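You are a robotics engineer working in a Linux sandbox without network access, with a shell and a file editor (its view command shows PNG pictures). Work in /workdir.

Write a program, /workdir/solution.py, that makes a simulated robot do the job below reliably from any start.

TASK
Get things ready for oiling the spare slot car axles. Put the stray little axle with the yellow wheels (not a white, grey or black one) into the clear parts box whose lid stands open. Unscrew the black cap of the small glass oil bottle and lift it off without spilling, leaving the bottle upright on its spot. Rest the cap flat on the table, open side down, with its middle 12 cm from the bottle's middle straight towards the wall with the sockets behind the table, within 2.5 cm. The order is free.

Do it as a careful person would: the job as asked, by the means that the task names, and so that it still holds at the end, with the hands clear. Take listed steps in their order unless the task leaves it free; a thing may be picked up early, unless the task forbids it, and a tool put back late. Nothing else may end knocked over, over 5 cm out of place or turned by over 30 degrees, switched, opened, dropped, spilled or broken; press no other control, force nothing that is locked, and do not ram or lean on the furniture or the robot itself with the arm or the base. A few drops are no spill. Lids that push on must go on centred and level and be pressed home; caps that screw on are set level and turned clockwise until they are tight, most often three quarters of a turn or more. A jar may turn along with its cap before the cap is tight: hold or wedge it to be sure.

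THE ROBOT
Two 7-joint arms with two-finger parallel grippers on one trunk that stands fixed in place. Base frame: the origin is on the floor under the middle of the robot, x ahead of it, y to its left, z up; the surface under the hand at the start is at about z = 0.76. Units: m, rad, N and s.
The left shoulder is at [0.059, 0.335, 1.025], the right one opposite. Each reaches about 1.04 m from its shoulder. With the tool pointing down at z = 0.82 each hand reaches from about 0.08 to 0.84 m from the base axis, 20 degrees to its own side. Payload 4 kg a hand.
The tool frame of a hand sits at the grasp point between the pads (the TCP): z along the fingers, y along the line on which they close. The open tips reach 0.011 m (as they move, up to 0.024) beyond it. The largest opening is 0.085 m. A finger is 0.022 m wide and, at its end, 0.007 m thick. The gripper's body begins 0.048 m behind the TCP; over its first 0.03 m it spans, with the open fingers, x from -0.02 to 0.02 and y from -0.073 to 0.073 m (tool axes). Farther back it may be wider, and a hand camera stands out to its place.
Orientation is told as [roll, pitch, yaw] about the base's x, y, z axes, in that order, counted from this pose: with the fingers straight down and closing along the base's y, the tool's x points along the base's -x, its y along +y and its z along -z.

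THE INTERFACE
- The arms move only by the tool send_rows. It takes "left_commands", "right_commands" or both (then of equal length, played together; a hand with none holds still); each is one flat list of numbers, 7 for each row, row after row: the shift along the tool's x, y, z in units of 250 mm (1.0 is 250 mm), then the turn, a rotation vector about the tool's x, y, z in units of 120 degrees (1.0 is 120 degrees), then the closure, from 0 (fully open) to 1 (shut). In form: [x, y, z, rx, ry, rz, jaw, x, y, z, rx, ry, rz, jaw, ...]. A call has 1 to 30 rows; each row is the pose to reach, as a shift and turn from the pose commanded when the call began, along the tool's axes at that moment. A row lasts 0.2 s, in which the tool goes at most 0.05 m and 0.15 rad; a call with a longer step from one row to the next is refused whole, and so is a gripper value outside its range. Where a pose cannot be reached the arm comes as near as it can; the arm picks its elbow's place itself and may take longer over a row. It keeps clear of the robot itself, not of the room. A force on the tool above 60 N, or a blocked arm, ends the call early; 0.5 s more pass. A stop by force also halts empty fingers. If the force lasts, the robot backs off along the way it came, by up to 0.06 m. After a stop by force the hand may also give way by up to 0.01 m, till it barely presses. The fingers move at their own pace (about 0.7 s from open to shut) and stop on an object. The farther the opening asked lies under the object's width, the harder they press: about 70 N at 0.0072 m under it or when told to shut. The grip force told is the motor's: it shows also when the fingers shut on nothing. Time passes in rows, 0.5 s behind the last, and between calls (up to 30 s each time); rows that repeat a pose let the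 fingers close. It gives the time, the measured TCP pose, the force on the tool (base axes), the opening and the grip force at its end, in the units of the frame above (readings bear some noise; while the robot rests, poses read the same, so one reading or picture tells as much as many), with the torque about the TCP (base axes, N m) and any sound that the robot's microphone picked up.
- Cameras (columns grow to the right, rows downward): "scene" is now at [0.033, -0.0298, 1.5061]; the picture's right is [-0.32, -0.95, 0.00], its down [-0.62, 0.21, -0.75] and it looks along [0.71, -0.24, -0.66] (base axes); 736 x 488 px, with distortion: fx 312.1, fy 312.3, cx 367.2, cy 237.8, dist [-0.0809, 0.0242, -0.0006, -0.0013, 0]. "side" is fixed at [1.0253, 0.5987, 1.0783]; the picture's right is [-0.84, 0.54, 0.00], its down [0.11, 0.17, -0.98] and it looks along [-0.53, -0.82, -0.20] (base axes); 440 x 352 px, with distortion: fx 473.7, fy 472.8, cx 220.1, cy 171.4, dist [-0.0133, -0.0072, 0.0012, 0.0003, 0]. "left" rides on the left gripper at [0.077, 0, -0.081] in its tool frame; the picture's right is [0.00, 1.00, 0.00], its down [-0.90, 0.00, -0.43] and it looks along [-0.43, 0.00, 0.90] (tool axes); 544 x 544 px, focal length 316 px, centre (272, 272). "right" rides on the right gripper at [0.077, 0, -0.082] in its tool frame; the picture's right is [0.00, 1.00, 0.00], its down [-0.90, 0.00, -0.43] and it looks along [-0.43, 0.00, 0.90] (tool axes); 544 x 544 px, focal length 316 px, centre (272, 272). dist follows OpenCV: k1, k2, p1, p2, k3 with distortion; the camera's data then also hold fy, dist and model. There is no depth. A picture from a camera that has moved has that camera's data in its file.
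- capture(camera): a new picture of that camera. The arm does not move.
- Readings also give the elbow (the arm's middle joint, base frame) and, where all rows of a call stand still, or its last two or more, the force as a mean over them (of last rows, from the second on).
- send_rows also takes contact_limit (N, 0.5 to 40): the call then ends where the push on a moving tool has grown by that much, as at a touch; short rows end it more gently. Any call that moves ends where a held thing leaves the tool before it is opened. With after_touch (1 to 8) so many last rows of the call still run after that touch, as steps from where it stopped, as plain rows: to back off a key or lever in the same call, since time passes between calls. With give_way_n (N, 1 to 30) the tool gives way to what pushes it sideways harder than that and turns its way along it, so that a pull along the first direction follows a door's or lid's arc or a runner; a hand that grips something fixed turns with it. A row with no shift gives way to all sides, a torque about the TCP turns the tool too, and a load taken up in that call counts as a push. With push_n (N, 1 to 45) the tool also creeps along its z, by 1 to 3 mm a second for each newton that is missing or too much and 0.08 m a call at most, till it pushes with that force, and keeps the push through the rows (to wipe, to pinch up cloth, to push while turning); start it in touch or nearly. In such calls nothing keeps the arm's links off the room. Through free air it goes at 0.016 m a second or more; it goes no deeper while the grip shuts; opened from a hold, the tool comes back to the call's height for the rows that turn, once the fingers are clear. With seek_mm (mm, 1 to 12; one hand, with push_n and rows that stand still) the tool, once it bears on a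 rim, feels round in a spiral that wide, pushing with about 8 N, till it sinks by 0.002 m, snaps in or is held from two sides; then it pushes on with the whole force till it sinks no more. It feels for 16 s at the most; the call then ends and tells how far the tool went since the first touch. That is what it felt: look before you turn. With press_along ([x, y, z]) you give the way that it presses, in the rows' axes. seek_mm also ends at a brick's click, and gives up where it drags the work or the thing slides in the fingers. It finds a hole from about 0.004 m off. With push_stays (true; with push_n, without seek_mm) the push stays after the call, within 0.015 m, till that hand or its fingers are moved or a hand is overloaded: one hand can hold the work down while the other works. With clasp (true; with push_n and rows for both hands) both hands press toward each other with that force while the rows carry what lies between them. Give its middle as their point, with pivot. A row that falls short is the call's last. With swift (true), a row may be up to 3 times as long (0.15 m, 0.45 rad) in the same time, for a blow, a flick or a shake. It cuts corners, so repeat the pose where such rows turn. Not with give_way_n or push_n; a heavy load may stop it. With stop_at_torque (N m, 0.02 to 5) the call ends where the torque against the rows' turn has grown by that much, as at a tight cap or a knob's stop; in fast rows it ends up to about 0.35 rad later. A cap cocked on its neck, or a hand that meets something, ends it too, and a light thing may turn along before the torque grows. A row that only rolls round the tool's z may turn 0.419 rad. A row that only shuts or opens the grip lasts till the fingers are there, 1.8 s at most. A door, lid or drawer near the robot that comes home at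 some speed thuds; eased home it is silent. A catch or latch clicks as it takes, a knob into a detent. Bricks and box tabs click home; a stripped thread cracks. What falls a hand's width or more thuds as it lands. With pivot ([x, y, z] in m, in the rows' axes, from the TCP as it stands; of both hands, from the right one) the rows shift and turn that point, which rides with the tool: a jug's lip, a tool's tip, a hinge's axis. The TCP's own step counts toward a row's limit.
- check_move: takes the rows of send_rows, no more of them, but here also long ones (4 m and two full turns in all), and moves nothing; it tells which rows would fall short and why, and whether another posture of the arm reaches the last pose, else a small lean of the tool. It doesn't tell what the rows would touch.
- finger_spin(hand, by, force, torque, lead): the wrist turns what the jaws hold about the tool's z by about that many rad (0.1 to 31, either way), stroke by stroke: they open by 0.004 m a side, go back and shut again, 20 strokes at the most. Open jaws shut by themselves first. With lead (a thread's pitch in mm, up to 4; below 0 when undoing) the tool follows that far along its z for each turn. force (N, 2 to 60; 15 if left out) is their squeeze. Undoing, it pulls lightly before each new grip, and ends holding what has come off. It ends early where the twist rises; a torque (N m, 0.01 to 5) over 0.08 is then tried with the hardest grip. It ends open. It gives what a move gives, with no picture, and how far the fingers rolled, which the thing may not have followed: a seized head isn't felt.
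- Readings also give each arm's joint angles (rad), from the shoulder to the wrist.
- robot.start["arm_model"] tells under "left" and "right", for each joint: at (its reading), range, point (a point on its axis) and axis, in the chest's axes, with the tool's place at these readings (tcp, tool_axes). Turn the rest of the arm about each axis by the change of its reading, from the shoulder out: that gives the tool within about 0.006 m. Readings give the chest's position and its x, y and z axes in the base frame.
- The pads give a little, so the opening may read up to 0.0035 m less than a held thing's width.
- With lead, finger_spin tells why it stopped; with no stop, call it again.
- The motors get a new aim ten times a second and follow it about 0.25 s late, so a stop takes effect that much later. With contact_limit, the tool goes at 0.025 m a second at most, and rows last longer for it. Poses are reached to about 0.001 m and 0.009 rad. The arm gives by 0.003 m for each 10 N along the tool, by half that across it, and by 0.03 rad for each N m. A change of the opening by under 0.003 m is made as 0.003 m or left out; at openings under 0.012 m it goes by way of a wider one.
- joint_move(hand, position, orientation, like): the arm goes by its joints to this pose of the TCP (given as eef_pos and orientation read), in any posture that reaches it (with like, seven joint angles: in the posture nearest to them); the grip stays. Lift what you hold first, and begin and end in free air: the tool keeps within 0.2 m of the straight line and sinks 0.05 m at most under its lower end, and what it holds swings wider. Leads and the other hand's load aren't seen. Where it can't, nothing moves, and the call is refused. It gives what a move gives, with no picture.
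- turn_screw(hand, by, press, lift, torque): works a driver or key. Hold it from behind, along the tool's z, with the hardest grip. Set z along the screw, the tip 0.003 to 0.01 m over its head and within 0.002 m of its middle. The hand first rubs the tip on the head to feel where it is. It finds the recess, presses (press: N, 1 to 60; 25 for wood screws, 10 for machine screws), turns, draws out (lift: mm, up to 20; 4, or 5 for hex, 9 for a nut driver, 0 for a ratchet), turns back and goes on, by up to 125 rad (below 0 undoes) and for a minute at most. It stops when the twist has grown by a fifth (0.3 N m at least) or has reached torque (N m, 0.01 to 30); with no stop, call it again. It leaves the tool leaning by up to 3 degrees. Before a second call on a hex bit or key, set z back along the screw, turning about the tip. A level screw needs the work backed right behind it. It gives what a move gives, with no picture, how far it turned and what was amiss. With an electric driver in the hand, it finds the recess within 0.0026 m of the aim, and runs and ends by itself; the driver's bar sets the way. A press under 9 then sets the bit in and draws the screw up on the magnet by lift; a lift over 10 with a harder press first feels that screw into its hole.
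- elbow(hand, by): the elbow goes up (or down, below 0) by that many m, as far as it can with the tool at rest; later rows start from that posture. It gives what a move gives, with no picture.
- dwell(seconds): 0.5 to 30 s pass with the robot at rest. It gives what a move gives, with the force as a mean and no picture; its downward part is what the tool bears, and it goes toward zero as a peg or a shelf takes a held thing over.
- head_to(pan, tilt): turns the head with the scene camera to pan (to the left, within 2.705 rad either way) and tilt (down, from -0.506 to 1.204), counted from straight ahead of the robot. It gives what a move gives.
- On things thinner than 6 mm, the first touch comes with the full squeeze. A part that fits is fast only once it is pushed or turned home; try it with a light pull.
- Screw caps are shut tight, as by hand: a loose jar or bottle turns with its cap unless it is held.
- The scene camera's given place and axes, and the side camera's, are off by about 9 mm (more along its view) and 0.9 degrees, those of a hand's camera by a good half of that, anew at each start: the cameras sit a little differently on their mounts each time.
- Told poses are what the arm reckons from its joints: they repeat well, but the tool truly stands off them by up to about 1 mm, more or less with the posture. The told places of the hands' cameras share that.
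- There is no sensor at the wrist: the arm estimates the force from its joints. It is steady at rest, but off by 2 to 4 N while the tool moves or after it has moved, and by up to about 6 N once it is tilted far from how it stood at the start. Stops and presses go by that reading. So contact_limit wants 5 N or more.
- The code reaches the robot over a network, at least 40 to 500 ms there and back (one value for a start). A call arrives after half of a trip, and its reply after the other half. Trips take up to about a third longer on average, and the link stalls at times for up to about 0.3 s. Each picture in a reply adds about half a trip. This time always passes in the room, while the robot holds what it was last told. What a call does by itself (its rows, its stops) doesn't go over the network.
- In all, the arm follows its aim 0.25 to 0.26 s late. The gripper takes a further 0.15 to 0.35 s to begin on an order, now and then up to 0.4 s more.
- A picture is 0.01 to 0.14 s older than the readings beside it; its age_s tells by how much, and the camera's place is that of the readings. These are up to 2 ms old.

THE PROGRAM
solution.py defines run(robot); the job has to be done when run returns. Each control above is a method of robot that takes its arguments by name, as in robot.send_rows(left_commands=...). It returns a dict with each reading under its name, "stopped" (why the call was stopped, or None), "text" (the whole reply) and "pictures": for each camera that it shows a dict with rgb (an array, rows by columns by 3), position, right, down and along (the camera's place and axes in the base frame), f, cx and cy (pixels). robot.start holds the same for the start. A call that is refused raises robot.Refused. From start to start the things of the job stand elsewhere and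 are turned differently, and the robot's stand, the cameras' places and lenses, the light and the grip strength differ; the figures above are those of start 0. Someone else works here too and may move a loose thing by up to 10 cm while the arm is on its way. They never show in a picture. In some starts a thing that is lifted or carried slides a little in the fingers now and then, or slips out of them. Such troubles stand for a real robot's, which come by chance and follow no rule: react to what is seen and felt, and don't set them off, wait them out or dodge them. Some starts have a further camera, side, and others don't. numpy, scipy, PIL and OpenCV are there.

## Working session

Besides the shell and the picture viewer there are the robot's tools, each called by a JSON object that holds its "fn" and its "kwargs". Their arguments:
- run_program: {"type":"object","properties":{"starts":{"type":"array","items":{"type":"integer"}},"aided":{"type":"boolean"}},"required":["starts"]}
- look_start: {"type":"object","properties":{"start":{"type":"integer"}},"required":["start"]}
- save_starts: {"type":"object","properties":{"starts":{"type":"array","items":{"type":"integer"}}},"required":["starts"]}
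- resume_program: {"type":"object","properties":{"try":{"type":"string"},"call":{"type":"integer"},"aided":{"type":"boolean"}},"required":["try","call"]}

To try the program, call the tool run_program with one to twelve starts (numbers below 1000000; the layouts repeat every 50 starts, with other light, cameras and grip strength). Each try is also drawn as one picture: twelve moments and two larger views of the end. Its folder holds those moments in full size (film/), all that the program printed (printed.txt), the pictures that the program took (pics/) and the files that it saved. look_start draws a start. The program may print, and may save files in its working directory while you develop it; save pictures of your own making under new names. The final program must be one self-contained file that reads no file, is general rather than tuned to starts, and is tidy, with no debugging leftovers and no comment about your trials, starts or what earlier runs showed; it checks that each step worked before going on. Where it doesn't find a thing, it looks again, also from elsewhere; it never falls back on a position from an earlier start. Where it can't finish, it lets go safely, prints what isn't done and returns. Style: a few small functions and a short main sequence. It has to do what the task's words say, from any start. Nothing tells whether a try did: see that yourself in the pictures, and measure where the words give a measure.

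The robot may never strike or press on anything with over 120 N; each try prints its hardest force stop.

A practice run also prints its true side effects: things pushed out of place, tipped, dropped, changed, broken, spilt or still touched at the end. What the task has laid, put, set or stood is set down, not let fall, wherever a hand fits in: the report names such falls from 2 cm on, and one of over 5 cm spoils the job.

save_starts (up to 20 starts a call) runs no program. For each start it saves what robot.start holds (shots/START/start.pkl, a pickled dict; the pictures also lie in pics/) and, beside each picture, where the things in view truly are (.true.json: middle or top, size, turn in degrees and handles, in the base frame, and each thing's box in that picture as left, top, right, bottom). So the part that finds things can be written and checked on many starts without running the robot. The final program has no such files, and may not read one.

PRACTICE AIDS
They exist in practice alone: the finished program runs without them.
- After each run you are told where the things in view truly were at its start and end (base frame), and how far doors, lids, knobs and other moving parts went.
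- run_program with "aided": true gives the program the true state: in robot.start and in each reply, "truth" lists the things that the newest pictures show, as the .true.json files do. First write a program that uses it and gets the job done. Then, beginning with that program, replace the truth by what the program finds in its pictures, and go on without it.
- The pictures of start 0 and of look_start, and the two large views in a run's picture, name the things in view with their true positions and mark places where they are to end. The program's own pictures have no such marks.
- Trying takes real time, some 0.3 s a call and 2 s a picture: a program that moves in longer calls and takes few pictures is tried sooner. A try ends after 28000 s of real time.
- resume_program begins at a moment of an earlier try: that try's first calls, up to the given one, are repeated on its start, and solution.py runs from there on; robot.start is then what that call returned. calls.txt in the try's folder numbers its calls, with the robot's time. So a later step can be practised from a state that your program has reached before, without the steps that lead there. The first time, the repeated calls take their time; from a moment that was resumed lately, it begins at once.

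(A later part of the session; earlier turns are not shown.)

```bash
cd /workdir; mkdir -p dev; cat > dev/summ.py <<'E'
import json,glob,pickle,sys,os
import numpy as np
names={}
for s in sorted(int(x) for x in os.listdir('shots')):
    T={}
    for f in glob.glob(f'shots/{s}/pics/*.true.json'):
        for t in json.load(open(f))['things']:
            T[t['name']]=t; names[t['name']]=names.get(t['name'],0)+1
    d=pickle.load(open(f'shots/{s}/start.pkl','rb'))
    g=lambda n:(T[n].get('centre',T[n].get('top')),T[n]['size'],T[n]['yaw']) if n in T else None
    print(s,list(d['pictures']),d['left_eef_pos'],d['right_eef_pos'],d['head pan, tilt'],d['chest position'])
    for n in ['front axle','parts box','axle oil bottle','lid','work table front strip']: print('    ',n,g(n))
print(names)
E
python3 dev/summ.py
```

```text
0 ['scene', 'right', 'left', 'side'] [0.5127, 0.181, 1.0476] [0.5043, -0.201, 1.0511] [-0.323, 0.717] [-0.0, -0.0, 1.0249]
     front axle ([0.525, -0.274, 0.764], [0.032, 0.008, 0.008], 90.0)
     parts box ([0.829, -0.003, 0.77], [0.135, 0.066, 0.021], -90.0)
     axle oil bottle ([0.54, 0.08, 0.8], [0.032, 0.032, 0.08], -90.0)
     lid ([0.54, 0.08, 0.834], [0.024, 0.024, 0.018], -90.0)
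     work table front strip ([0.575, 0.0, 0.76], [1.8, 0.24], -90.0)
1 ['scene', 'right', 'left', 'side'] [0.4884, 0.2384, 1.0738] [0.4863, -0.2421, 1.0675] [0.003, 0.771] [-0.0, 0.0, 1.0249]
     front axle ([0.638, -0.068, 0.764], [0.032, 0.008, 0.008], 137.0)
     parts box ([0.829, -0.053, 0.77], [0.135, 0.066, 0.021], -90.0)
     axle oil bottle ([0.54, 0.03, 0.8], [0.032, 0.032, 0.08], -90.0)
     lid ([0.54, 0.03, 0.834], [0.024, 0.024, 0.018], -90.0)
     work table front strip ([0.575, -0.05, 0.76], [1.8, 0.24], -90.0)
2 ['scene', 'right', 'left', 'side'] [0.3979, 0.2314, 1.1114] [0.4217, -0.1839, 1.098] [-0.005, 0.93] [-0.0001, -0.0001, 1.0248]
     front axle ([0.653, 0.008, 0.764], [0.032, 0.008, 0.008], 75.0)
     parts box ([0.879, -0.003, 0.77], [0.135, 0.066, 0.021], -90.0)
     axle oil bottle ([0.59, 0.08, 0.8], [0.032, 0.032, 0.08], -90.0)
     lid ([0.59, 0.08, 0.834], [0.024, 0.024, 0.018], -90.0)
     work table front strip ([0.625, 0.0, 0.76], [1.8, 0.24], -90.0)
3 ['scene', 'right', 'left', 'side'] [0.4999, 0.214, 1.0195] [0.4192, -0.1884, 1.0685] [0.195, 0.691] [0.0, -0.0001, 1.0249]
     front axle ([0.565, -0.224, 0.764], [0.032, 0.008, 0.008], 164.0)
     parts box ([0.829, -0.003, 0.77], [0.135, 0.066, 0.021], -90.0)
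     axle oil bottle ([0.54, 0.08, 0.8], [0.032, 0.032, 0.08], -90.0)
     lid ([0.54, 0.08, 0.834], [0.024, 0.024, 0.018], -90.0)
     work table front strip ([0.575, 0.0, 0.76], [1.8, 0.24], -90.0)
4 ['scene', 'right', 'left', 'side'] [0.4826, 0.2501, 1.0688] [0.431, -0.1604, 1.0697] [-0.068, 0.761] [0.0, -0.0, 1.0248]
     front axle ([0.601, -0.213, 0.764], [0.032, 0.008, 0.008], -39.0)
     parts box ([0.829, -0.003, 0.77], [0.135, 0.066, 0.021], -90.0)
     axle oil bottle ([0.54, 0.08, 0.8], [0.032, 0.032, 0.08], -90.0)
     lid ([0.54, 0.08, 0.834], [0.024, 0.024, 0.018], -90.0)
     work table front strip ([0.575, 0.0, 0.76], [1.8, 0.24], -90.0)
5 ['scene', 'right', 'left', 'side'] [0.5069, 0.1933, 1.0167] [0.4437, -0.1215, 1.1042] [-0.065, 0.991] [-0.0001, 0.0, 1.0248]
     front axle ([0.836, 0.03, 0.776], [0.032, 0.008, 0.008], -83.0)
     parts box ([0.829, -0.003, 0.77], [0.135, 0.066, 0.021], -90.0)
     axle oil bottle ([0.54, 0.08, 0.8], [0.032, 0.032, 0.08], -90.0)
     lid ([0.54, 0.08, 0.834], [0.024, 0.024, 0.018], -90.0)
     work table front strip ([0.575, 0.0, 0.76], [1.8, 0.24], -90.0)
6 ['scene', 'right', 'left', 'side'] [0.4113, 0.2054, 1.0959] [0.4255, -0.1746, 1.1072] [0.311, 1.025] [-0.0001, 0.0001, 1.0248]
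     front axle ([0.686, 0.001, 0.764], [0.032, 0.008, 0.008], -166.0)
     parts box ([0.829, -0.003, 0.77], [0.135, 0.066, 0.021], -90.0)
     axle oil bottle ([0.54, 0.08, 0.8], [0.032, 0.032, 0.08], -90.0)
     lid ([0.54, 0.08, 0.834], [0.024, 0.024, 0.018], -90.0)
     work table front strip ([0.575, 0.0, 0.76], [1.8, 0.24], -90.0)
7 ['scene', 'right', 'left', 'side'] [0.4709, 0.2715, 1.1063] [0.4435, -0.1223, 1.1182] [0.101, 0.899] [0.0, -0.0002, 1.0249]
     front axle ([0.469, -0.109, 0.764], [0.032, 0.008, 0.008], 153.0)
     parts box ([0.829, 0.047, 0.77], [0.135, 0.066, 0.021], -90.0)
     axle oil bottle ([0.54, 0.13, 0.8], [0.032, 0.032, 0.08], -90.0)
     lid ([0.54, 0.13, 0.834], [0.024, 0.024, 0.018], -90.0)
     work table front strip ([0.575, 0.05, 0.76], [1.8, 0.24], -90.0)
8 ['scene', 'right', 'left', 'side'] [0.4792, 0.2567, 1.0162] [0.4382, -0.1389, 1.1033] [0.182, 0.899] [-0.0, -0.0, 1.0249]
     front axle ([0.665, -0.192, 0.764], [0.032, 0.008, 0.008], -143.0)
     parts box ([0.879, -0.003, 0.77], [0.135, 0.066, 0.021], -90.0)
     axle oil bottle ([0.59, 0.08, 0.8], [0.032, 0.032, 0.08], -90.0)
     lid ([0.59, 0.08, 0.834], [0.024, 0.024, 0.018], -90.0)
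     work table front strip ([0.625, 0.0, 0.76], [1.8, 0.24], -90.0)
9 ['scene', 'right', 'left', 'side'] [0.4227, 0.1811, 1.1241] [0.5095, -0.1896, 1.034] [0.229, 0.855] [0.0, -0.0001, 1.0249]
     front axle ([0.597, 0.007, 0.764], [0.032, 0.008, 0.008], 164.0)
     parts box ([0.779, -0.003, 0.77], [0.135, 0.066, 0.021], -90.0)
     axle oil bottle ([0.49, 0.08, 0.8], [0.032, 0.032, 0.08], -90.0)
     lid ([0.49, 0.08, 0.834], [0.024, 0.024, 0.018], -90.0)
     work table front strip ([0.525, 0.0, 0.76], [1.8, 0.24], -90.0)
10 ['scene', 'right', 'left', 'side'] [0.411, 0.2063, 1.1076] [0.439, -0.1362, 1.0589] [0.391, 0.894] [0.0001, -0.0001, 1.0249]
     front axle ([0.674, 0.107, 0.764], [0.032, 0.008, 0.008], 45.0)
     parts box ([0.829, -0.003, 0.77], [0.135, 0.066, 0.021], -90.0)
     axle oil bottle ([0.54, 0.08, 0.8], [0.032, 0.032, 0.08], -90.0)
     lid ([0.54, 0.08, 0.834], [0.024, 0.024, 0.018], -90.0)
     work table front strip ([0.575, 0.0, 0.76], [1.8, 0.24], -90.0)
11 ['scene', 'right', 'left', 'side'] [0.4198, 0.187, 1.1229] [0.5321, -0.109, 1.0164] [0.026, 0.803] [-0.0001, -0.0, 1.0248]
     front axle ([0.458, 0.013, 0.764], [0.032, 0.008, 0.008], -3.0)
     parts box ([0.779, -0.003, 0.77], [0.135, 0.066, 0.021], -90.0)
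     axle oil bottle ([0.49, 0.08, 0.8], [0.032, 0.032, 0.08], -90.0)
     lid ([0.49, 0.08, 0.834], [0.024, 0.024, 0.018], -90.0)
     work table front strip ([0.525, 0.0, 0.76], [1.8, 0.24], -90.0)
12 ['scene', 'right', 'left', 'side'] [0.3927, 0.2383, 1.1234] [0.437, -0.1408, 1.059] [-0.293, 0.789] [0.0, -0.0001, 1.0248]
     front axle ([0.614, -0.162, 0.764], [0.032, 0.008, 0.008], 8.0)
     parts box ([0.829, 0.047, 0.77], [0.135, 0.066, 0.021], -90.0)
     axle oil bottle ([0.54, 0.13, 0.8], [0.032, 0.032, 0.08], -90.0)
     lid ([0.54, 0.13, 0.834], [0.024, 0.024, 0.018], -90.0)
     work table front strip ([0.575, 0.05, 0.76], [1.8, 0.24], -90.0)
13 ['scene', 'right', 'left', 'side'] [0.4223, 0.182, 1.1063] [0.3978, -0.2315, 1.1092] [0.023, 0.906] [-0.0001, 0.0003, 1.0249]
     front axle ([0.611, -0.218, 0.764], [0.032, 0.008, 0.008], -131.0)
     parts box ([0.829, -0.053, 0.77], [0.135, 0.066, 0.021], -90.0)
     axle oil bottle ([0.54, 0.03, 0.8], [0.032, 0.032, 0.08], -90.0)
     lid ([0.54, 0.03, 0.834], [0.024, 0.024, 0.018], -90.0)
     work table front strip ([0.575, -0.05, 0.76], [1.8, 0.24], -90.0)
14 ['scene', 'right', 'left', 'side'] [0.4129, 0.2027, 1.0848] [0.431, -0.1608, 1.1216] [-0.037, 0.77] [0.0001, 0.0001, 1.0249]
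     front axle ([0.461, -0.217, 0.764], [0.032, 0.008, 0.008], -5.0)
     parts box ([0.779, -0.003, 0.77], [0.135, 0.066, 0.021], -90.0)
     axle oil bottle ([0.49, 0.08, 0.8], [0.032, 0.032, 0.08], -90.0)
     lid ([0.49, 0.08, 0.834], [0.024, 0.024, 0.018], -90.0)
     work table front strip ([0.525, 0.0, 0.76], [1.8, 0.24], -90.0)
15 ['scene', 'right', 'left', 'side'] [0.4377, 0.1418, 1.0887] [0.5071, -0.1959, 1.025] [0.138, 0.764] [0.0, 0.0, 1.0248]
     front axle ([0.443, -0.099, 0.764], [0.032, 0.008, 0.008], -34.0)
     parts box ([0.779, -0.053, 0.77], [0.135, 0.066, 0.021], -90.0)
     axle oil bottle ([0.49, 0.03, 0.8], [0.032, 0.032, 0.08], -90.0)
     lid ([0.49, 0.03, 0.834], [0.024, 0.024, 0.018], -90.0)
     work table front strip ([0.525, -0.05, 0.76], [1.8, 0.24], -90.0)
16 ['scene', 'right', 'left', 'side'] [0.4828, 0.2492, 1.056] [0.4407, -0.1309, 1.045] [-0.007, 0.942] [0.0001, -0.0001, 1.0248]
     front axle ([0.541, -0.127, 0.764], [0.032, 0.008, 0.008], -95.0)
     parts box ([0.829, 0.047, 0.77], [0.135, 0.066, 0.021], -90.0)
     axle oil bottle ([0.54, 0.13, 0.8], [0.032, 0.032, 0.08], -90.0)
     lid ([0.54, 0.13, 0.834], [0.024, 0.024, 0.018], -90.0)
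     work table front strip ([0.575, 0.05, 0.76], [1.8, 0.24], -90.0)
17 ['scene', 'right', 'left', 'side'] [0.4857, 0.2434, 1.0184] [0.433, -0.1539, 1.123] [-0.016, 0.918] [0.0001, 0.0001, 1.0247]
     front axle ([0.724, -0.054, 0.764], [0.032, 0.008, 0.008], -2.0)
     parts box ([0.879, -0.053, 0.77], [0.135, 0.066, 0.021], -90.0)
     axle oil bottle ([0.59, 0.03, 0.8], [0.032, 0.032, 0.08], -90.0)
     lid ([0.59, 0.03, 0.834], [0.024, 0.024, 0.018], -90.0)
     work table front strip ([0.625, -0.05, 0.76], [1.8, 0.24], -90.0)
18 ['scene', 'right', 'left', 'side'] [0.4, 0.2271, 1.1175] [0.452, -0.0855, 1.0934] [-0.016, 0.927] [0.0002, -0.0002, 1.025]
     front axle ([0.554, 0.123, 0.764], [0.032, 0.008, 0.008], -110.0)
     parts box ([0.779, 0.047, 0.77], [0.135, 0.066, 0.021], -90.0)
     axle oil bottle ([0.49, 0.13, 0.8], [0.032, 0.032, 0.08], -90.0)
     lid ([0.49, 0.13, 0.834], [0.024, 0.024, 0.018], -90.0)
     work table front strip ([0.525, 0.05, 0.76], [1.8, 0.24], -90.0)
19 ['scene', 'right', 'left', 'side'] [0.4041, 0.2194, 1.1178] [0.4174, -0.1924, 1.079] [-0.028, 0.679] [0.0001, -0.0, 1.0249]
     front axle ([0.595, -0.272, 0.764], [0.032, 0.008, 0.008], 2.0)
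     parts box ([0.829, -0.003, 0.77], [0.135, 0.066, 0.021], -90.0)
     axle oil bottle ([0.54, 0.08, 0.8], [0.032, 0.032, 0.08], -90.0)
     lid ([0.54, 0.08, 0.834], [0.024, 0.024, 0.018], -90.0)
     work table front strip ([0.575, 0.0, 0.76], [1.8, 0.24], -90.0)
20 ['scene', 'right', 'left', 'side'] [0.4105, 0.208, 1.0819] [0.4375, -0.1418, 1.0851] [0.127, 0.974] [0.0002, -0.0, 1.0249]
     front axle ([0.631, -0.063, 0.764], [0.032, 0.008, 0.008], 133.0)
     parts box ([0.829, 0.047, 0.77], [0.135, 0.066, 0.021], -90.0)
     axle oil bottle ([0.54, 0.13, 0.8], [0.032, 0.032, 0.08], -90.0)
     lid ([0.54, 0.13, 0.834], [0.024, 0.024, 0.018], -90.0)
     work table front strip ([0.575, 0.05, 0.76], [1.8, 0.24], -90.0)
21 ['scene', 'right', 'left', 'side'] [0.4978, 0.2181, 1.0601] [0.4991, -0.2155, 1.0594] [-0.192, 0.721] [-0.0, -0.0, 1.0248]
     front axle ([0.67, -0.168, 0.764], [0.032, 0.008, 0.008], 178.0)
     parts box ([0.879, -0.003, 0.77], [0.135, 0.066, 0.021], -90.0)
     axle oil bottle ([0.59, 0.08, 0.8], [0.032, 0.032, 0.08], -90.0)
     lid ([0.59, 0.08, 0.834], [0.024, 0.024, 0.018], -90.0)
     work table front strip ([0.625, 0.0, 0.76], [1.8, 0.24], -90.0)
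22 ['scene', 'right', 'left', 'side'] [0.4452, 0.3114, 1.0658] [0.4467, -0.1108, 1.095] [0.044, 0.705] [-0.0002, 0.0001, 1.0249]
     front axle ([0.555, 0.026, 0.764], [0.032, 0.008, 0.008], -95.0)
     parts box ([0.779, 0.047, 0.77], [0.135, 0.066, 0.021], -90.0)
     axle oil bottle ([0.49, 0.13, 0.8], [0.032, 0.032, 0.08], -90.0)
     lid ([0.49, 0.13, 0.834], [0.024, 0.024, 0.018], -90.0)
     work table front strip ([0.525, 0.05, 0.76], [1.8, 0.24], -90.0)
23 ['scene', 'right', 'left', 'side'] [0.4644, 0.2838, 1.0187] [0.4485, -0.1008, 1.0418] [0.0, 0.824] [-0.0001, 0.0003, 1.0249]
     front axle ([0.589, 0.074, 0.764], [0.032, 0.008, 0.008], 59.0)
     parts box ([0.779, -0.003, 0.77], [0.135, 0.066, 0.021], -90.0)
     axle oil bottle ([0.49, 0.08, 0.8], [0.032, 0.032, 0.08], -90.0)
     lid ([0.49, 0.08, 0.834], [0.024, 0.024, 0.018], -90.0)
     work table front strip ([0.525, 0.0, 0.76], [1.8, 0.24], -90.0)
24 ['scene', 'right', 'left', 'side'] [0.5054, 0.201, 1.0428] [0.4343, -0.1498, 1.0589] [0.274, 0.857] [0.0001, 0.0, 1.0246]
     front axle ([0.567, 0.059, 0.764], [0.032, 0.008, 0.008], 98.0)
     parts box ([0.779, -0.053, 0.77], [0.135, 0.066, 0.021], -90.0)
     axle oil bottle ([0.49, 0.03, 0.8], [0.032, 0.032, 0.08], -90.0)
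     lid ([0.49, 0.03, 0.834], [0.024, 0.024, 0.018], -90.0)
     work table front strip ([0.525, -0.05, 0.76], [1.8, 0.24], -90.0)
25 ['scene', 'right', 'left', 'side'] [0.4268, 0.1714, 1.0983] [0.4186, -0.1905, 1.0736] [-0.082, 0.761] [-0.0001, -0.0002, 1.0248]
     front axle ([0.605, -0.292, 0.764], [0.032, 0.008, 0.008], 132.0)
     parts box ([0.879, -0.053, 0.77], [0.135, 0.066, 0.021], -90.0)
     axle oil bottle ([0.59, 0.03, 0.8], [0.032, 0.032, 0.08], -90.0)
     lid ([0.59, 0.03, 0.834], [0.024, 0.024, 0.018], -90.0)
     work table front strip ([0.625, -0.05, 0.76], [1.8, 0.24], -90.0)
26 ['scene', 'right', 'left', 'side'] [0.4567, 0.2944, 1.0658] [0.4481, -0.1045, 1.0473] [-0.154, 0.918] [0.0002, 0.0, 1.025]
     front axle ([0.735, 0.026, 0.764], [0.032, 0.008, 0.008], -72.0)
     parts box ([0.879, 0.047, 0.77], [0.135, 0.066, 0.021], -90.0)
     axle oil bottle ([0.59, 0.13, 0.8], [0.032, 0.032, 0.08], -90.0)
     lid ([0.59, 0.13, 0.834], [0.024, 0.024, 0.018], -90.0)
     work table front strip ([0.625, 0.05, 0.76], [1.8, 0.24], -90.0)
27 ['scene', 'right', 'left', 'side'] [0.5184, 0.1623, 1.0359] [0.437, -0.143, 1.0905] [0.037, 0.949] [0.0001, 0.0003, 1.0249]
     front axle ([0.786, 0.03, 0.776], [0.032, 0.008, 0.008], -83.0)
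     parts box ([0.779, -0.003, 0.77], [0.135, 0.066, 0.021], -90.0)
     axle oil bottle ([0.49, 0.08, 0.8], [0.032, 0.032, 0.08], -90.0)
     lid ([0.49, 0.08, 0.834], [0.024, 0.024, 0.018], -90.0)
     work table front strip ([0.525, 0.0, 0.76], [1.8, 0.24], -90.0)
28 ['scene', 'right', 'left', 'side'] [0.436, 0.1457, 1.1236] [0.4839, -0.2479, 1.0685] [0.014, 0.778] [0.0, -0.0, 1.0248]
     front axle ([0.581, -0.017, 0.764], [0.032, 0.008, 0.008], 162.0)
     parts box ([0.829, -0.053, 0.77], [0.135, 0.066, 0.021], -90.0)
     axle oil bottle ([0.54, 0.03, 0.8], [0.032, 0.032, 0.08], -90.0)
     lid ([0.54, 0.03, 0.834], [0.024, 0.024, 0.018], -90.0)
     work table front strip ([0.575, -0.05, 0.76], [1.8, 0.24], -90.0)
29 ['scene', 'right', 'left', 'side'] [0.4739, 0.266, 1.0266] [0.5119, -0.1815, 1.041] [0.002, 0.846] [-0.0, -0.0001, 1.0248]
     front axle ([0.62, -0.226, 0.764], [0.032, 0.008, 0.008], -59.0)
     parts box ([0.879, -0.003, 0.77], [0.135, 0.066, 0.021], -90.0)
     axle oil bottle ([0.59, 0.08, 0.8], [0.032, 0.032, 0.08], -90.0)
     lid ([0.59, 0.08, 0.834], [0.024, 0.024, 0.018], -90.0)
     work table front strip ([0.625, 0.0, 0.76], [1.8, 0.24], -90.0)
30 ['scene', 'right', 'left', 'side'] [0.4868, 0.2414, 1.0216] [0.4387, -0.1378, 1.1225] [0.22, 0.705] [-0.0001, 0.0001, 1.0247]
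     front axle ([0.528, -0.031, 0.764], [0.032, 0.008, 0.008], -99.0)
     parts box ([0.829, -0.003, 0.77], [0.135, 0.066, 0.021], -90.0)
     axle oil bottle ([0.54, 0.08, 0.8], [0.032, 0.032, 0.08], -90.0)
     lid ([0.54, 0.08, 0.834], [0.024, 0.024, 0.018], -90.0)
     work table front strip ([0.575, 0.0, 0.76], [1.8, 0.24], -90.0)
31 ['scene', 'right', 'left', 'side'] [0.4976, 0.2183, 1.0485] [0.4964, -0.221, 1.0381] [0.0, 0.679] [0.0002, -0.0001, 1.0247]
     front axle ([0.593, -0.173, 0.764], [0.032, 0.008, 0.008], 6.0)
     parts box ([0.879, -0.053, 0.77], [0.135, 0.066, 0.021], -90.0)
     axle oil bottle ([0.59, 0.03, 0.8], [0.032, 0.032, 0.08], -90.0)
     lid ([0.59, 0.03, 0.834], [0.024, 0.024, 0.018], -90.0)
     work table front strip ([0.625, -0.05, 0.76], [1.8, 0.24], -90.0)
32 ['scene', 'right', 'left', 'side'] [0.4323, 0.1571, 1.0628] [0.4322, -0.157, 1.1074] [-0.131, 0.897] [-0.0, 0.0001, 1.0247]
     front axle ([0.622, -0.169, 0.764], [0.032, 0.008, 0.008], -102.0)
     parts box ([0.779, -0.003, 0.77], [0.135, 0.066, 0.021], -90.0)
     axle oil bottle ([0.49, 0.08, 0.8], [0.032, 0.032, 0.08], -90.0)
     lid ([0.49, 0.08, 0.834], [0.024, 0.024, 0.018], -90.0)
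     work table front strip ([0.525, 0.0, 0.76], [1.8, 0.24], -90.0)
33 ['scene', 'right', 'left', 'side'] [0.4319, 0.1573, 1.1137] [0.5039, -0.2037, 1.0212] [-0.009, 0.922] [0.0001, 0.0, 1.0249]
     front axle ([0.593, -0.32, 0.764], [0.032, 0.008, 0.008], -173.0)
     parts box ([0.829, -0.003, 0.77], [0.135, 0.066, 0.021], -90.0)
     axle oil bottle ([0.54, 0.08, 0.8], [0.032, 0.032, 0.08], -90.0)
     lid ([0.54, 0.08, 0.834], [0.024, 0.024, 0.018], -90.0)
     work table front strip ([0.575, 0.0, 0.76], [1.8, 0.24], -90.0)
34 ['scene', 'right', 'left', 'side'] [0.4254, 0.1743, 1.0885] [0.4917, -0.2309, 1.017] [-0.548, 1.019] [0.0002, 0.0001, 1.0248]
     front axle ([0.526, -0.322, 0.764], [0.032, 0.008, 0.008], 158.0)
     parts box ([0.779, -0.003, 0.77], [0.135, 0.066, 0.021], -90.0)
     axle oil bottle ([0.49, 0.08, 0.8], [0.032, 0.032, 0.08], -90.0)
     lid ([0.49, 0.08, 0.834], [0.024, 0.024, 0.018], -90.0)
     work table front strip ([0.525, 0.0, 0.76], [1.8, 0.24], -90.0)
35 ['scene', 'right', 'left', 'side'] [0.4884, 0.239, 1.0177] [0.4927, -0.2297, 1.0561] [0.112, 0.698] [0.0, -0.0, 1.0248]
     front axle ([0.575, -0.195, 0.764], [0.032, 0.008, 0.008], -62.0)
     parts box ([0.779, -0.003, 0.77], [0.135, 0.066, 0.021], -90.0)
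     axle oil bottle ([0.49, 0.08, 0.8], [0.032, 0.032, 0.08], -90.0)
     lid ([0.49, 0.08, 0.834], [0.024, 0.024, 0.018], -90.0)
     work table front strip ([0.525, 0.0, 0.76], [1.8, 0.24], -90.0)
36 ['scene', 'right', 'left', 'side'] [0.4857, 0.2432, 1.0288] [0.4313, -0.1592, 1.0725] [0.143, 0.958] [0.0002, 0.0002, 1.0249]
     front axle ([0.786, 0.03, 0.776], [0.032, 0.008, 0.008], -83.0)
     parts box ([0.779, -0.003, 0.77], [0.135, 0.066, 0.021], -90.0)
     axle oil bottle ([0.49, 0.08, 0.8], [0.032, 0.032, 0.08], -90.0)
     lid ([0.49, 0.08, 0.834], [0.024, 0.024, 0.018], -90.0)
     work table front strip ([0.525, 0.0, 0.76], [1.8, 0.24], -90.0)
37 ['scene', 'right', 'left', 'side'] [0.4121, 0.2034, 1.0835] [0.447, -0.1098, 1.0736] [0.281, 0.967] [0.0002, 0.0001, 1.025]
     front axle ([0.735, 0.084, 0.764], [0.032, 0.008, 0.008], -47.0)
     parts box ([0.879, 0.047, 0.77], [0.135, 0.066, 0.021], -90.0)
     axle oil bottle ([0.59, 0.13, 0.8], [0.032, 0.032, 0.08], -90.0)
     lid ([0.59, 0.13, 0.834], [0.024, 0.024, 0.018], -90.0)
     work table front strip ([0.625, 0.05, 0.76], [1.8, 0.24], -90.0)
38 ['scene', 'right', 'left', 'side'] [0.421, 0.185, 1.072] [0.427, -0.1725, 1.0703] [0.152, 0.775] [0.0, -0.0001, 1.025]
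     front axle ([0.547, -0.094, 0.764], [0.032, 0.008, 0.008], 154.0)
     parts box ([0.829, -0.053, 0.77], [0.135, 0.066, 0.021], -90.0)
     axle oil bottle ([0.54, 0.03, 0.8], [0.032, 0.032, 0.08], -90.0)
     lid ([0.54, 0.03, 0.834], [0.024, 0.024, 0.018], -90.0)
     work table front strip ([0.575, -0.05, 0.76], [1.8, 0.24], -90.0)
39 ['scene', 'right', 'left', 'side'] [0.5037, 0.2046, 1.0251] [0.444, -0.1199, 1.0977] [0.234, 0.597] [-0.0003, 0.0001, 1.0248]
     front axle ([0.716, -0.005, 0.764], [0.032, 0.008, 0.008], 179.0)
     parts box ([0.879, -0.003, 0.77], [0.135, 0.066, 0.021], -90.0)
     axle oil bottle ([0.59, 0.08, 0.8], [0.032, 0.032, 0.08], -90.0)
     lid ([0.59, 0.08, 0.834], [0.024, 0.024, 0.018], -90.0)
     work table front strip ([0.625, 0.0, 0.76], [1.8, 0.24], -90.0)
{'front axle': 172, 'parts box': 160, 'axle oil bottle': 160, 'lid': 160, 'work table front strip': 160, 'throttle plunger': 72, 'scorched armature': 36, 'split tyre': 36, 'speed controller': 40, 'tarnished pickup shoe': 12, 'box divider': 32, 'parts tray': 20, 'motor end bell': 24, 'motor bulkhead': 28, 'slot car tyre': 48, 'slot car wheel': 8, 'chipped motor magnet': 16, 'motor armature': 88, 'motor magnet': 68, 'rear wheelset': 16, 'slot car': 12, 'purple car rear wheels': 8, 'controller lead': 8, 'rear axle': 8, 'brush holder': 8, 'body clip': 4, 'parts brush': 4, 'slot car chassis': 4}
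```

```bash
cd /workdir; python3 - <<'E'
import json,glob
for s in [5,27,36]:
    for t in json.load(open(f'shots/{s}/pics/000_left.true.json'))['things']:
        print(s,t)
E
python3 - <<'E'
import pickle,numpy as np
from PIL import Image
for k in range(2):
    rows=[]
    for s in range(k*4+1,k*4+5):
        d=pickle.load(open(f'/workdir/shots/{s}/start.pkl','rb'))['pictures']
        sc=np.zeros((544,736,3),np.uint8); sc[:488]=d['scene']['rgb'][:544,:736] if d['scene']['rgb'].shape[:2]==(488,736) else np.array(Image.fromarray(d['scene']['rgb']).resize((736,488)))
        print(s,[ (c,d[c]['rgb'].shape,d[c]['f']) for c in d])
        rows.append(np.hstack([sc,np.array(Image.fromarray(d['right']['rgb']).resize((544,544))),np.array(Image.fromarray(d['left']['rgb']).resize((544,544)))]))
    Image.fromarray(np.vstack(rows)).save(f'/workdir/dev/m{k}.png')
E
```

```text
5 {'name': 'front axle', 'centre': [0.547, -0.17, 0.764], 'size': [0.032, 0.008, 0.008], 'yaw': 163.0, 'tilt': 15, 'foot_top_z': [0.759, 0.768]}
5 {'name': 'parts box', 'centre': [0.829, -0.003, 0.77], 'size': [0.135, 0.066, 0.021], 'yaw': -90.0, 'tilt': 0, 'foot_top_z': [0.76, 0.781], 'box': [136, 404, 185, 446]}
5 {'name': 'axle oil bottle', 'centre': [0.54, 0.08, 0.8], 'size': [0.032, 0.032, 0.08], 'yaw': -90.0, 'tilt': 0, 'foot_top_z': [0.76, 0.84], 'box': [137, 221, 181, 263]}
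5 {'name': 'lid', 'centre': [0.54, 0.08, 0.834], 'size': [0.024, 0.024, 0.018], 'yaw': -90.0, 'tilt': 0, 'foot_top_z': [0.825, 0.843], 'box': [126, 244, 159, 275]}
5 {'name': 'work table front strip', 'top': [0.575, 0.0, 0.76], 'size': [1.8, 0.24], 'yaw': -90.0}
5 {'name': 'throttle plunger', 'centre': [0.822, 0.27, 0.81], 'handles': [[0.822, 0.27, 0.819]], 'moves': 'slides', 'axis': [0.0, 0.0, -1.0], 'now': -0.0, 'shut_open': [0.0, 0.013], 'box': [321, 435, 336, 456]}
5 {'name': 'speed controller', 'centre': [0.83, 0.27, 0.779], 'size': [0.052, 0.084, 0.038], 'yaw': -90.0, 'tilt': 0, 'foot_top_z': [0.76, 0.798], 'box': [304, 400, 343, 455]}
5 {'name': 'box divider', 'centre': [0.814, 0.037, 0.771], 'size': [0.001, 0.03, 0.019], 'yaw': -90.0, 'tilt': 0, 'foot_top_z': [0.761, 0.781], 'box': [159, 406, 166, 429]}
5 {'name': 'motor end bell', 'centre': [0.817, 0.031, 0.773], 'size': [0.011, 0.022, 0.007], 'yaw': -87.0, 'tilt': 0, 'foot_top_z': [0.77, 0.777], 'box': [153, 413, 164, 426]}
5 {'name': 'motor bulkhead', 'centre': [0.816, 0.031, 0.765], 'size': [0.021, 0.011, 0.009], 'yaw': -3.0, 'tilt': 0, 'foot_top_z': [0.761, 0.77], 'box': [156, 409, 165, 419]}
5 {'name': 'slot car tyre', 'centre': [0.808, 0.005, 0.771], 'size': [0.011, 0.011, 0.006], 'yaw': -75.0, 'tilt': 5, 'foot_top_z': [0.767, 0.774]}
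5 {'name': 'motor bulkhead', 'centre': [0.816, 0.02, 0.766], 'size': [0.021, 0.011, 0.009], 'yaw': -6.0, 'tilt': 98, 'foot_top_z': [0.76, 0.772], 'box': [148, 409, 156, 424]}
5 {'name': 'slot car tyre', 'centre': [0.819, 0.005, 0.772], 'size': [0.009, 0.009, 0.006], 'yaw': -91.0, 'tilt': 24, 'foot_top_z': [0.767, 0.777], 'box': [137, 417, 145, 425]}
5 {'name': 'front axle', 'centre': [0.836, 0.03, 0.776], 'size': [0.032, 0.008, 0.008], 'yaw': -83.0, 'tilt': 32, 'foot_top_z': [0.77, 0.781], 'box': [148, 427, 171, 435]}
5 {'name': 'slot car wheel', 'centre': [0.84, 0.056, 0.764], 'size': [0.011, 0.011, 0.006], 'yaw': -20.0, 'tilt': 0, 'foot_top_z': [0.761, 0.767], 'box': [175, 422, 184, 430]}
5 {'name': 'slot car tyre', 'centre': [0.809, -0.006, 0.767], 'size': [0.011, 0.011, 0.006], 'yaw': -83.0, 'tilt': 90, 'foot_top_z': [0.759, 0.774]}
27 {'name': 'front axle', 'centre': [0.547, -0.329, 0.764], 'size': [0.032, 0.008, 0.008], 'yaw': 125.0, 'tilt': 15, 'foot_top_z': [0.759, 0.768]}
27 {'name': 'parts box', 'centre': [0.779, -0.003, 0.77], 'size': [0.135, 0.066, 0.021], 'yaw': -90.0, 'tilt': 0, 'foot_top_z': [0.76, 0.781], 'box': [159, 357, 205, 400]}
27 {'name': 'axle oil bottle', 'centre': [0.49, 0.08, 0.8], 'size': [0.032, 0.032, 0.08], 'yaw': -90.0, 'tilt': 0, 'foot_top_z': [0.76, 0.84], 'box': [168, 156, 208, 194]}
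27 {'name': 'lid', 'centre': [0.49, 0.08, 0.834], 'size': [0.024, 0.024, 0.018], 'yaw': -90.0, 'tilt': 0, 'foot_top_z': [0.825, 0.843], 'box': [160, 168, 191, 198]}
27 {'name': 'work table front strip', 'top': [0.525, 0.0, 0.76], 'size': [1.8, 0.24], 'yaw': -90.0}
27 {'name': 'throttle plunger', 'centre': [0.772, 0.27, 0.81], 'handles': [[0.772, 0.27, 0.819]], 'moves': 'slides', 'axis': [0.0, 0.0, -1.0], 'now': -0.0, 'shut_open': [0.0, 0.013], 'box': [343, 384, 360, 404]}
27 {'name': 'box divider', 'centre': [0.764, 0.037, 0.771], 'size': [0.001, 0.03, 0.019], 'yaw': -90.0, 'tilt': 0, 'foot_top_z': [0.761, 0.781], 'box': [180, 359, 186, 382]}
27 {'name': 'speed controller', 'centre': [0.78, 0.27, 0.779], 'size': [0.052, 0.084, 0.038], 'yaw': -90.0, 'tilt': 0, 'foot_top_z': [0.76, 0.798], 'box': [324, 352, 364, 407]}
27 {'name': 'motor end bell', 'centre': [0.767, 0.031, 0.773], 'size': [0.011, 0.022, 0.007], 'yaw': -87.0, 'tilt': 0, 'foot_top_z': [0.77, 0.777], 'box': [174, 366, 184, 379]}
27 {'name': 'motor bulkhead', 'centre': [0.766, 0.031, 0.765], 'size': [0.021, 0.011, 0.009], 'yaw': -3.0, 'tilt': 0, 'foot_top_z': [0.761, 0.77], 'box': [176, 361, 185, 372]}
27 {'name': 'slot car tyre', 'centre': [0.758, 0.005, 0.771], 'size': [0.011, 0.011, 0.006], 'yaw': -75.0, 'tilt': 5, 'foot_top_z': [0.767, 0.774]}
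27 {'name': 'motor bulkhead', 'centre': [0.766, 0.02, 0.766], 'size': [0.021, 0.011, 0.009], 'yaw': -6.0, 'tilt': 98, 'foot_top_z': [0.76, 0.772], 'box': [168, 362, 176, 377]}
27 {'name': 'box divider', 'centre': [0.766, 0.012, 0.771], 'size': [0.001, 0.027, 0.019], 'yaw': -90.0, 'tilt': 0, 'foot_top_z': [0.761, 0.781], 'box': [163, 362, 169, 384]}
27 {'name': 'front axle', 'centre': [0.786, 0.03, 0.776], 'size': [0.032, 0.008, 0.008], 'yaw': -83.0, 'tilt': 32, 'foot_top_z': [0.77, 0.781], 'box': [168, 381, 191, 388]}
27 {'name': 'rear axle', 'centre': [0.792, 0.041, 0.773], 'size': [0.032, 0.009, 0.009], 'yaw': -103.0, 'tilt': 97, 'foot_top_z': [0.768, 0.779], 'box': [177, 382, 200, 391]}
27 {'name': 'slot car tyre', 'centre': [0.759, -0.006, 0.767], 'size': [0.011, 0.011, 0.006], 'yaw': -83.0, 'tilt': 90, 'foot_top_z': [0.759, 0.774]}
36 {'name': 'front axle', 'centre': [0.464, -0.195, 0.764], 'size': [0.032, 0.008, 0.008], 'yaw': 172.0, 'tilt': 15, 'foot_top_z': [0.759, 0.768]}
36 {'name': 'parts box', 'centre': [0.779, -0.003, 0.77], 'size': [0.135, 0.066, 0.021], 'yaw': -90.0, 'tilt': 0, 'foot_top_z': [0.76, 0.781], 'box': [54, 382, 153, 421]}
36 {'name': 'axle oil bottle', 'centre': [0.49, 0.08, 0.8], 'size': [0.032, 0.032, 0.08], 'yaw': -90.0, 'tilt': 0, 'foot_top_z': [0.76, 0.84], 'box': [90, 188, 139, 229]}
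36 {'name': 'lid', 'centre': [0.49, 0.08, 0.834], 'size': [0.024, 0.024, 0.018], 'yaw': -90.0, 'tilt': 0, 'foot_top_z': [0.825, 0.843], 'box': [73, 206, 109, 236]}
36 {'name': 'work table front strip', 'top': [0.525, 0.0, 0.76], 'size': [1.8, 0.24], 'yaw': -90.0}
36 {'name': 'throttle plunger', 'centre': [0.772, 0.27, 0.81], 'handles': [[0.772, 0.27, 0.819]], 'moves': 'slides', 'axis': [0.0, 0.0, -1.0], 'now': -0.0, 'shut_open': [0.0, 0.013], 'box': [286, 411, 301, 432]}
36 {'name': 'speed controller', 'centre': [0.78, 0.27, 0.779], 'size': [0.052, 0.084, 0.038], 'yaw': -90.0, 'tilt': 0, 'foot_top_z': [0.76, 0.798], 'box': [274, 377, 310, 432]}
36 {'name': 'slot car', 'centre': [0.73, 0.505, 0.778], 'size': [0.071, 0.033, 0.022], 'yaw': 90.0, 'tilt': 0, 'foot_top_z': [0.767, 0.788], 'box': [468, 367, 490, 386]}
36 {'name': 'motor end bell', 'centre': [0.767, 0.031, 0.773], 'size': [0.011, 0.022, 0.007], 'yaw': -87.0, 'tilt': 0, 'foot_top_z': [0.77, 0.777]}
36 {'name': 'motor bulkhead', 'centre': [0.766, 0.02, 0.766], 'size': [0.021, 0.011, 0.009], 'yaw': -6.0, 'tilt': 98, 'foot_top_z': [0.76, 0.772]}
36 {'name': 'slot car tyre', 'centre': [0.758, 0.005, 0.771], 'size': [0.011, 0.011, 0.006], 'yaw': -75.0, 'tilt': 5, 'foot_top_z': [0.767, 0.774]}
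36 {'name': 'controller lead', 'centre': [0.843, 0.23, 0.765], 'corners': [[0.867, 0.193, 0.78], [0.842, 0.273, 0.763], [0.826, 0.27, 0.769], [0.84, 0.197, 0.763]], 'top_z': 0.78, 'box': [240, 420, 282, 448]}
36 {'name': 'front axle', 'centre': [0.786, 0.03, 0.776], 'size': [0.032, 0.008, 0.008], 'yaw': -83.0, 'tilt': 32, 'foot_top_z': [0.77, 0.781]}
36 {'name': 'rear axle', 'centre': [0.792, 0.041, 0.773], 'size': [0.032, 0.009, 0.009], 'yaw': -103.0, 'tilt': 97, 'foot_top_z': [0.768, 0.779]}
1 [('scene', (488, 736, 3), 399.9), ('right', (544, 544, 3), 316.2), ('left', (544, 544, 3), 316.2), ('side', (352, 440, 3), 421.6)]
2 [('scene', (488, 736, 3), 323.3), ('right', (544, 544, 3), 316.2), ('left', (544, 544, 3), 316.2), ('side', (352, 440, 3), 438.3)]
3 [('scene', (488, 736, 3), 388.3), ('right', (544, 544, 3), 316.2), ('left', (544, 544, 3), 316.2), ('side', (352, 440, 3), 423.3)]
4 [('scene', (488, 736, 3), 368.2), ('right', (544, 544, 3), 316.2), ('left', (544, 544, 3), 316.2), ('side', (352, 440, 3), 473.7)]
5 [('scene', (488, 736, 3), 368.0), ('right', (544, 544, 3), 316.2), ('left', (544, 544, 3), 316.2), ('side', (352, 440, 3), 418.1)]
6 [('scene', (488, 736, 3), 341.3), ('right', (544, 544, 3), 316.2), ('left', (544, 544, 3), 316.2), ('side', (352, 440, 3), 446.3)]
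7 [('scene', (488, 736, 3), 406.0), ('right', (544, 544, 3), 316.2), ('left', (544, 544, 3), 316.2), ('side', (352, 440, 3), 473.7)]
8 [('scene', (488, 736, 3), 316.3), ('right', (544, 544, 3), 316.2), ('left', (544, 544, 3), 316.2), ('side', (352, 440, 3), 473.7)]
```

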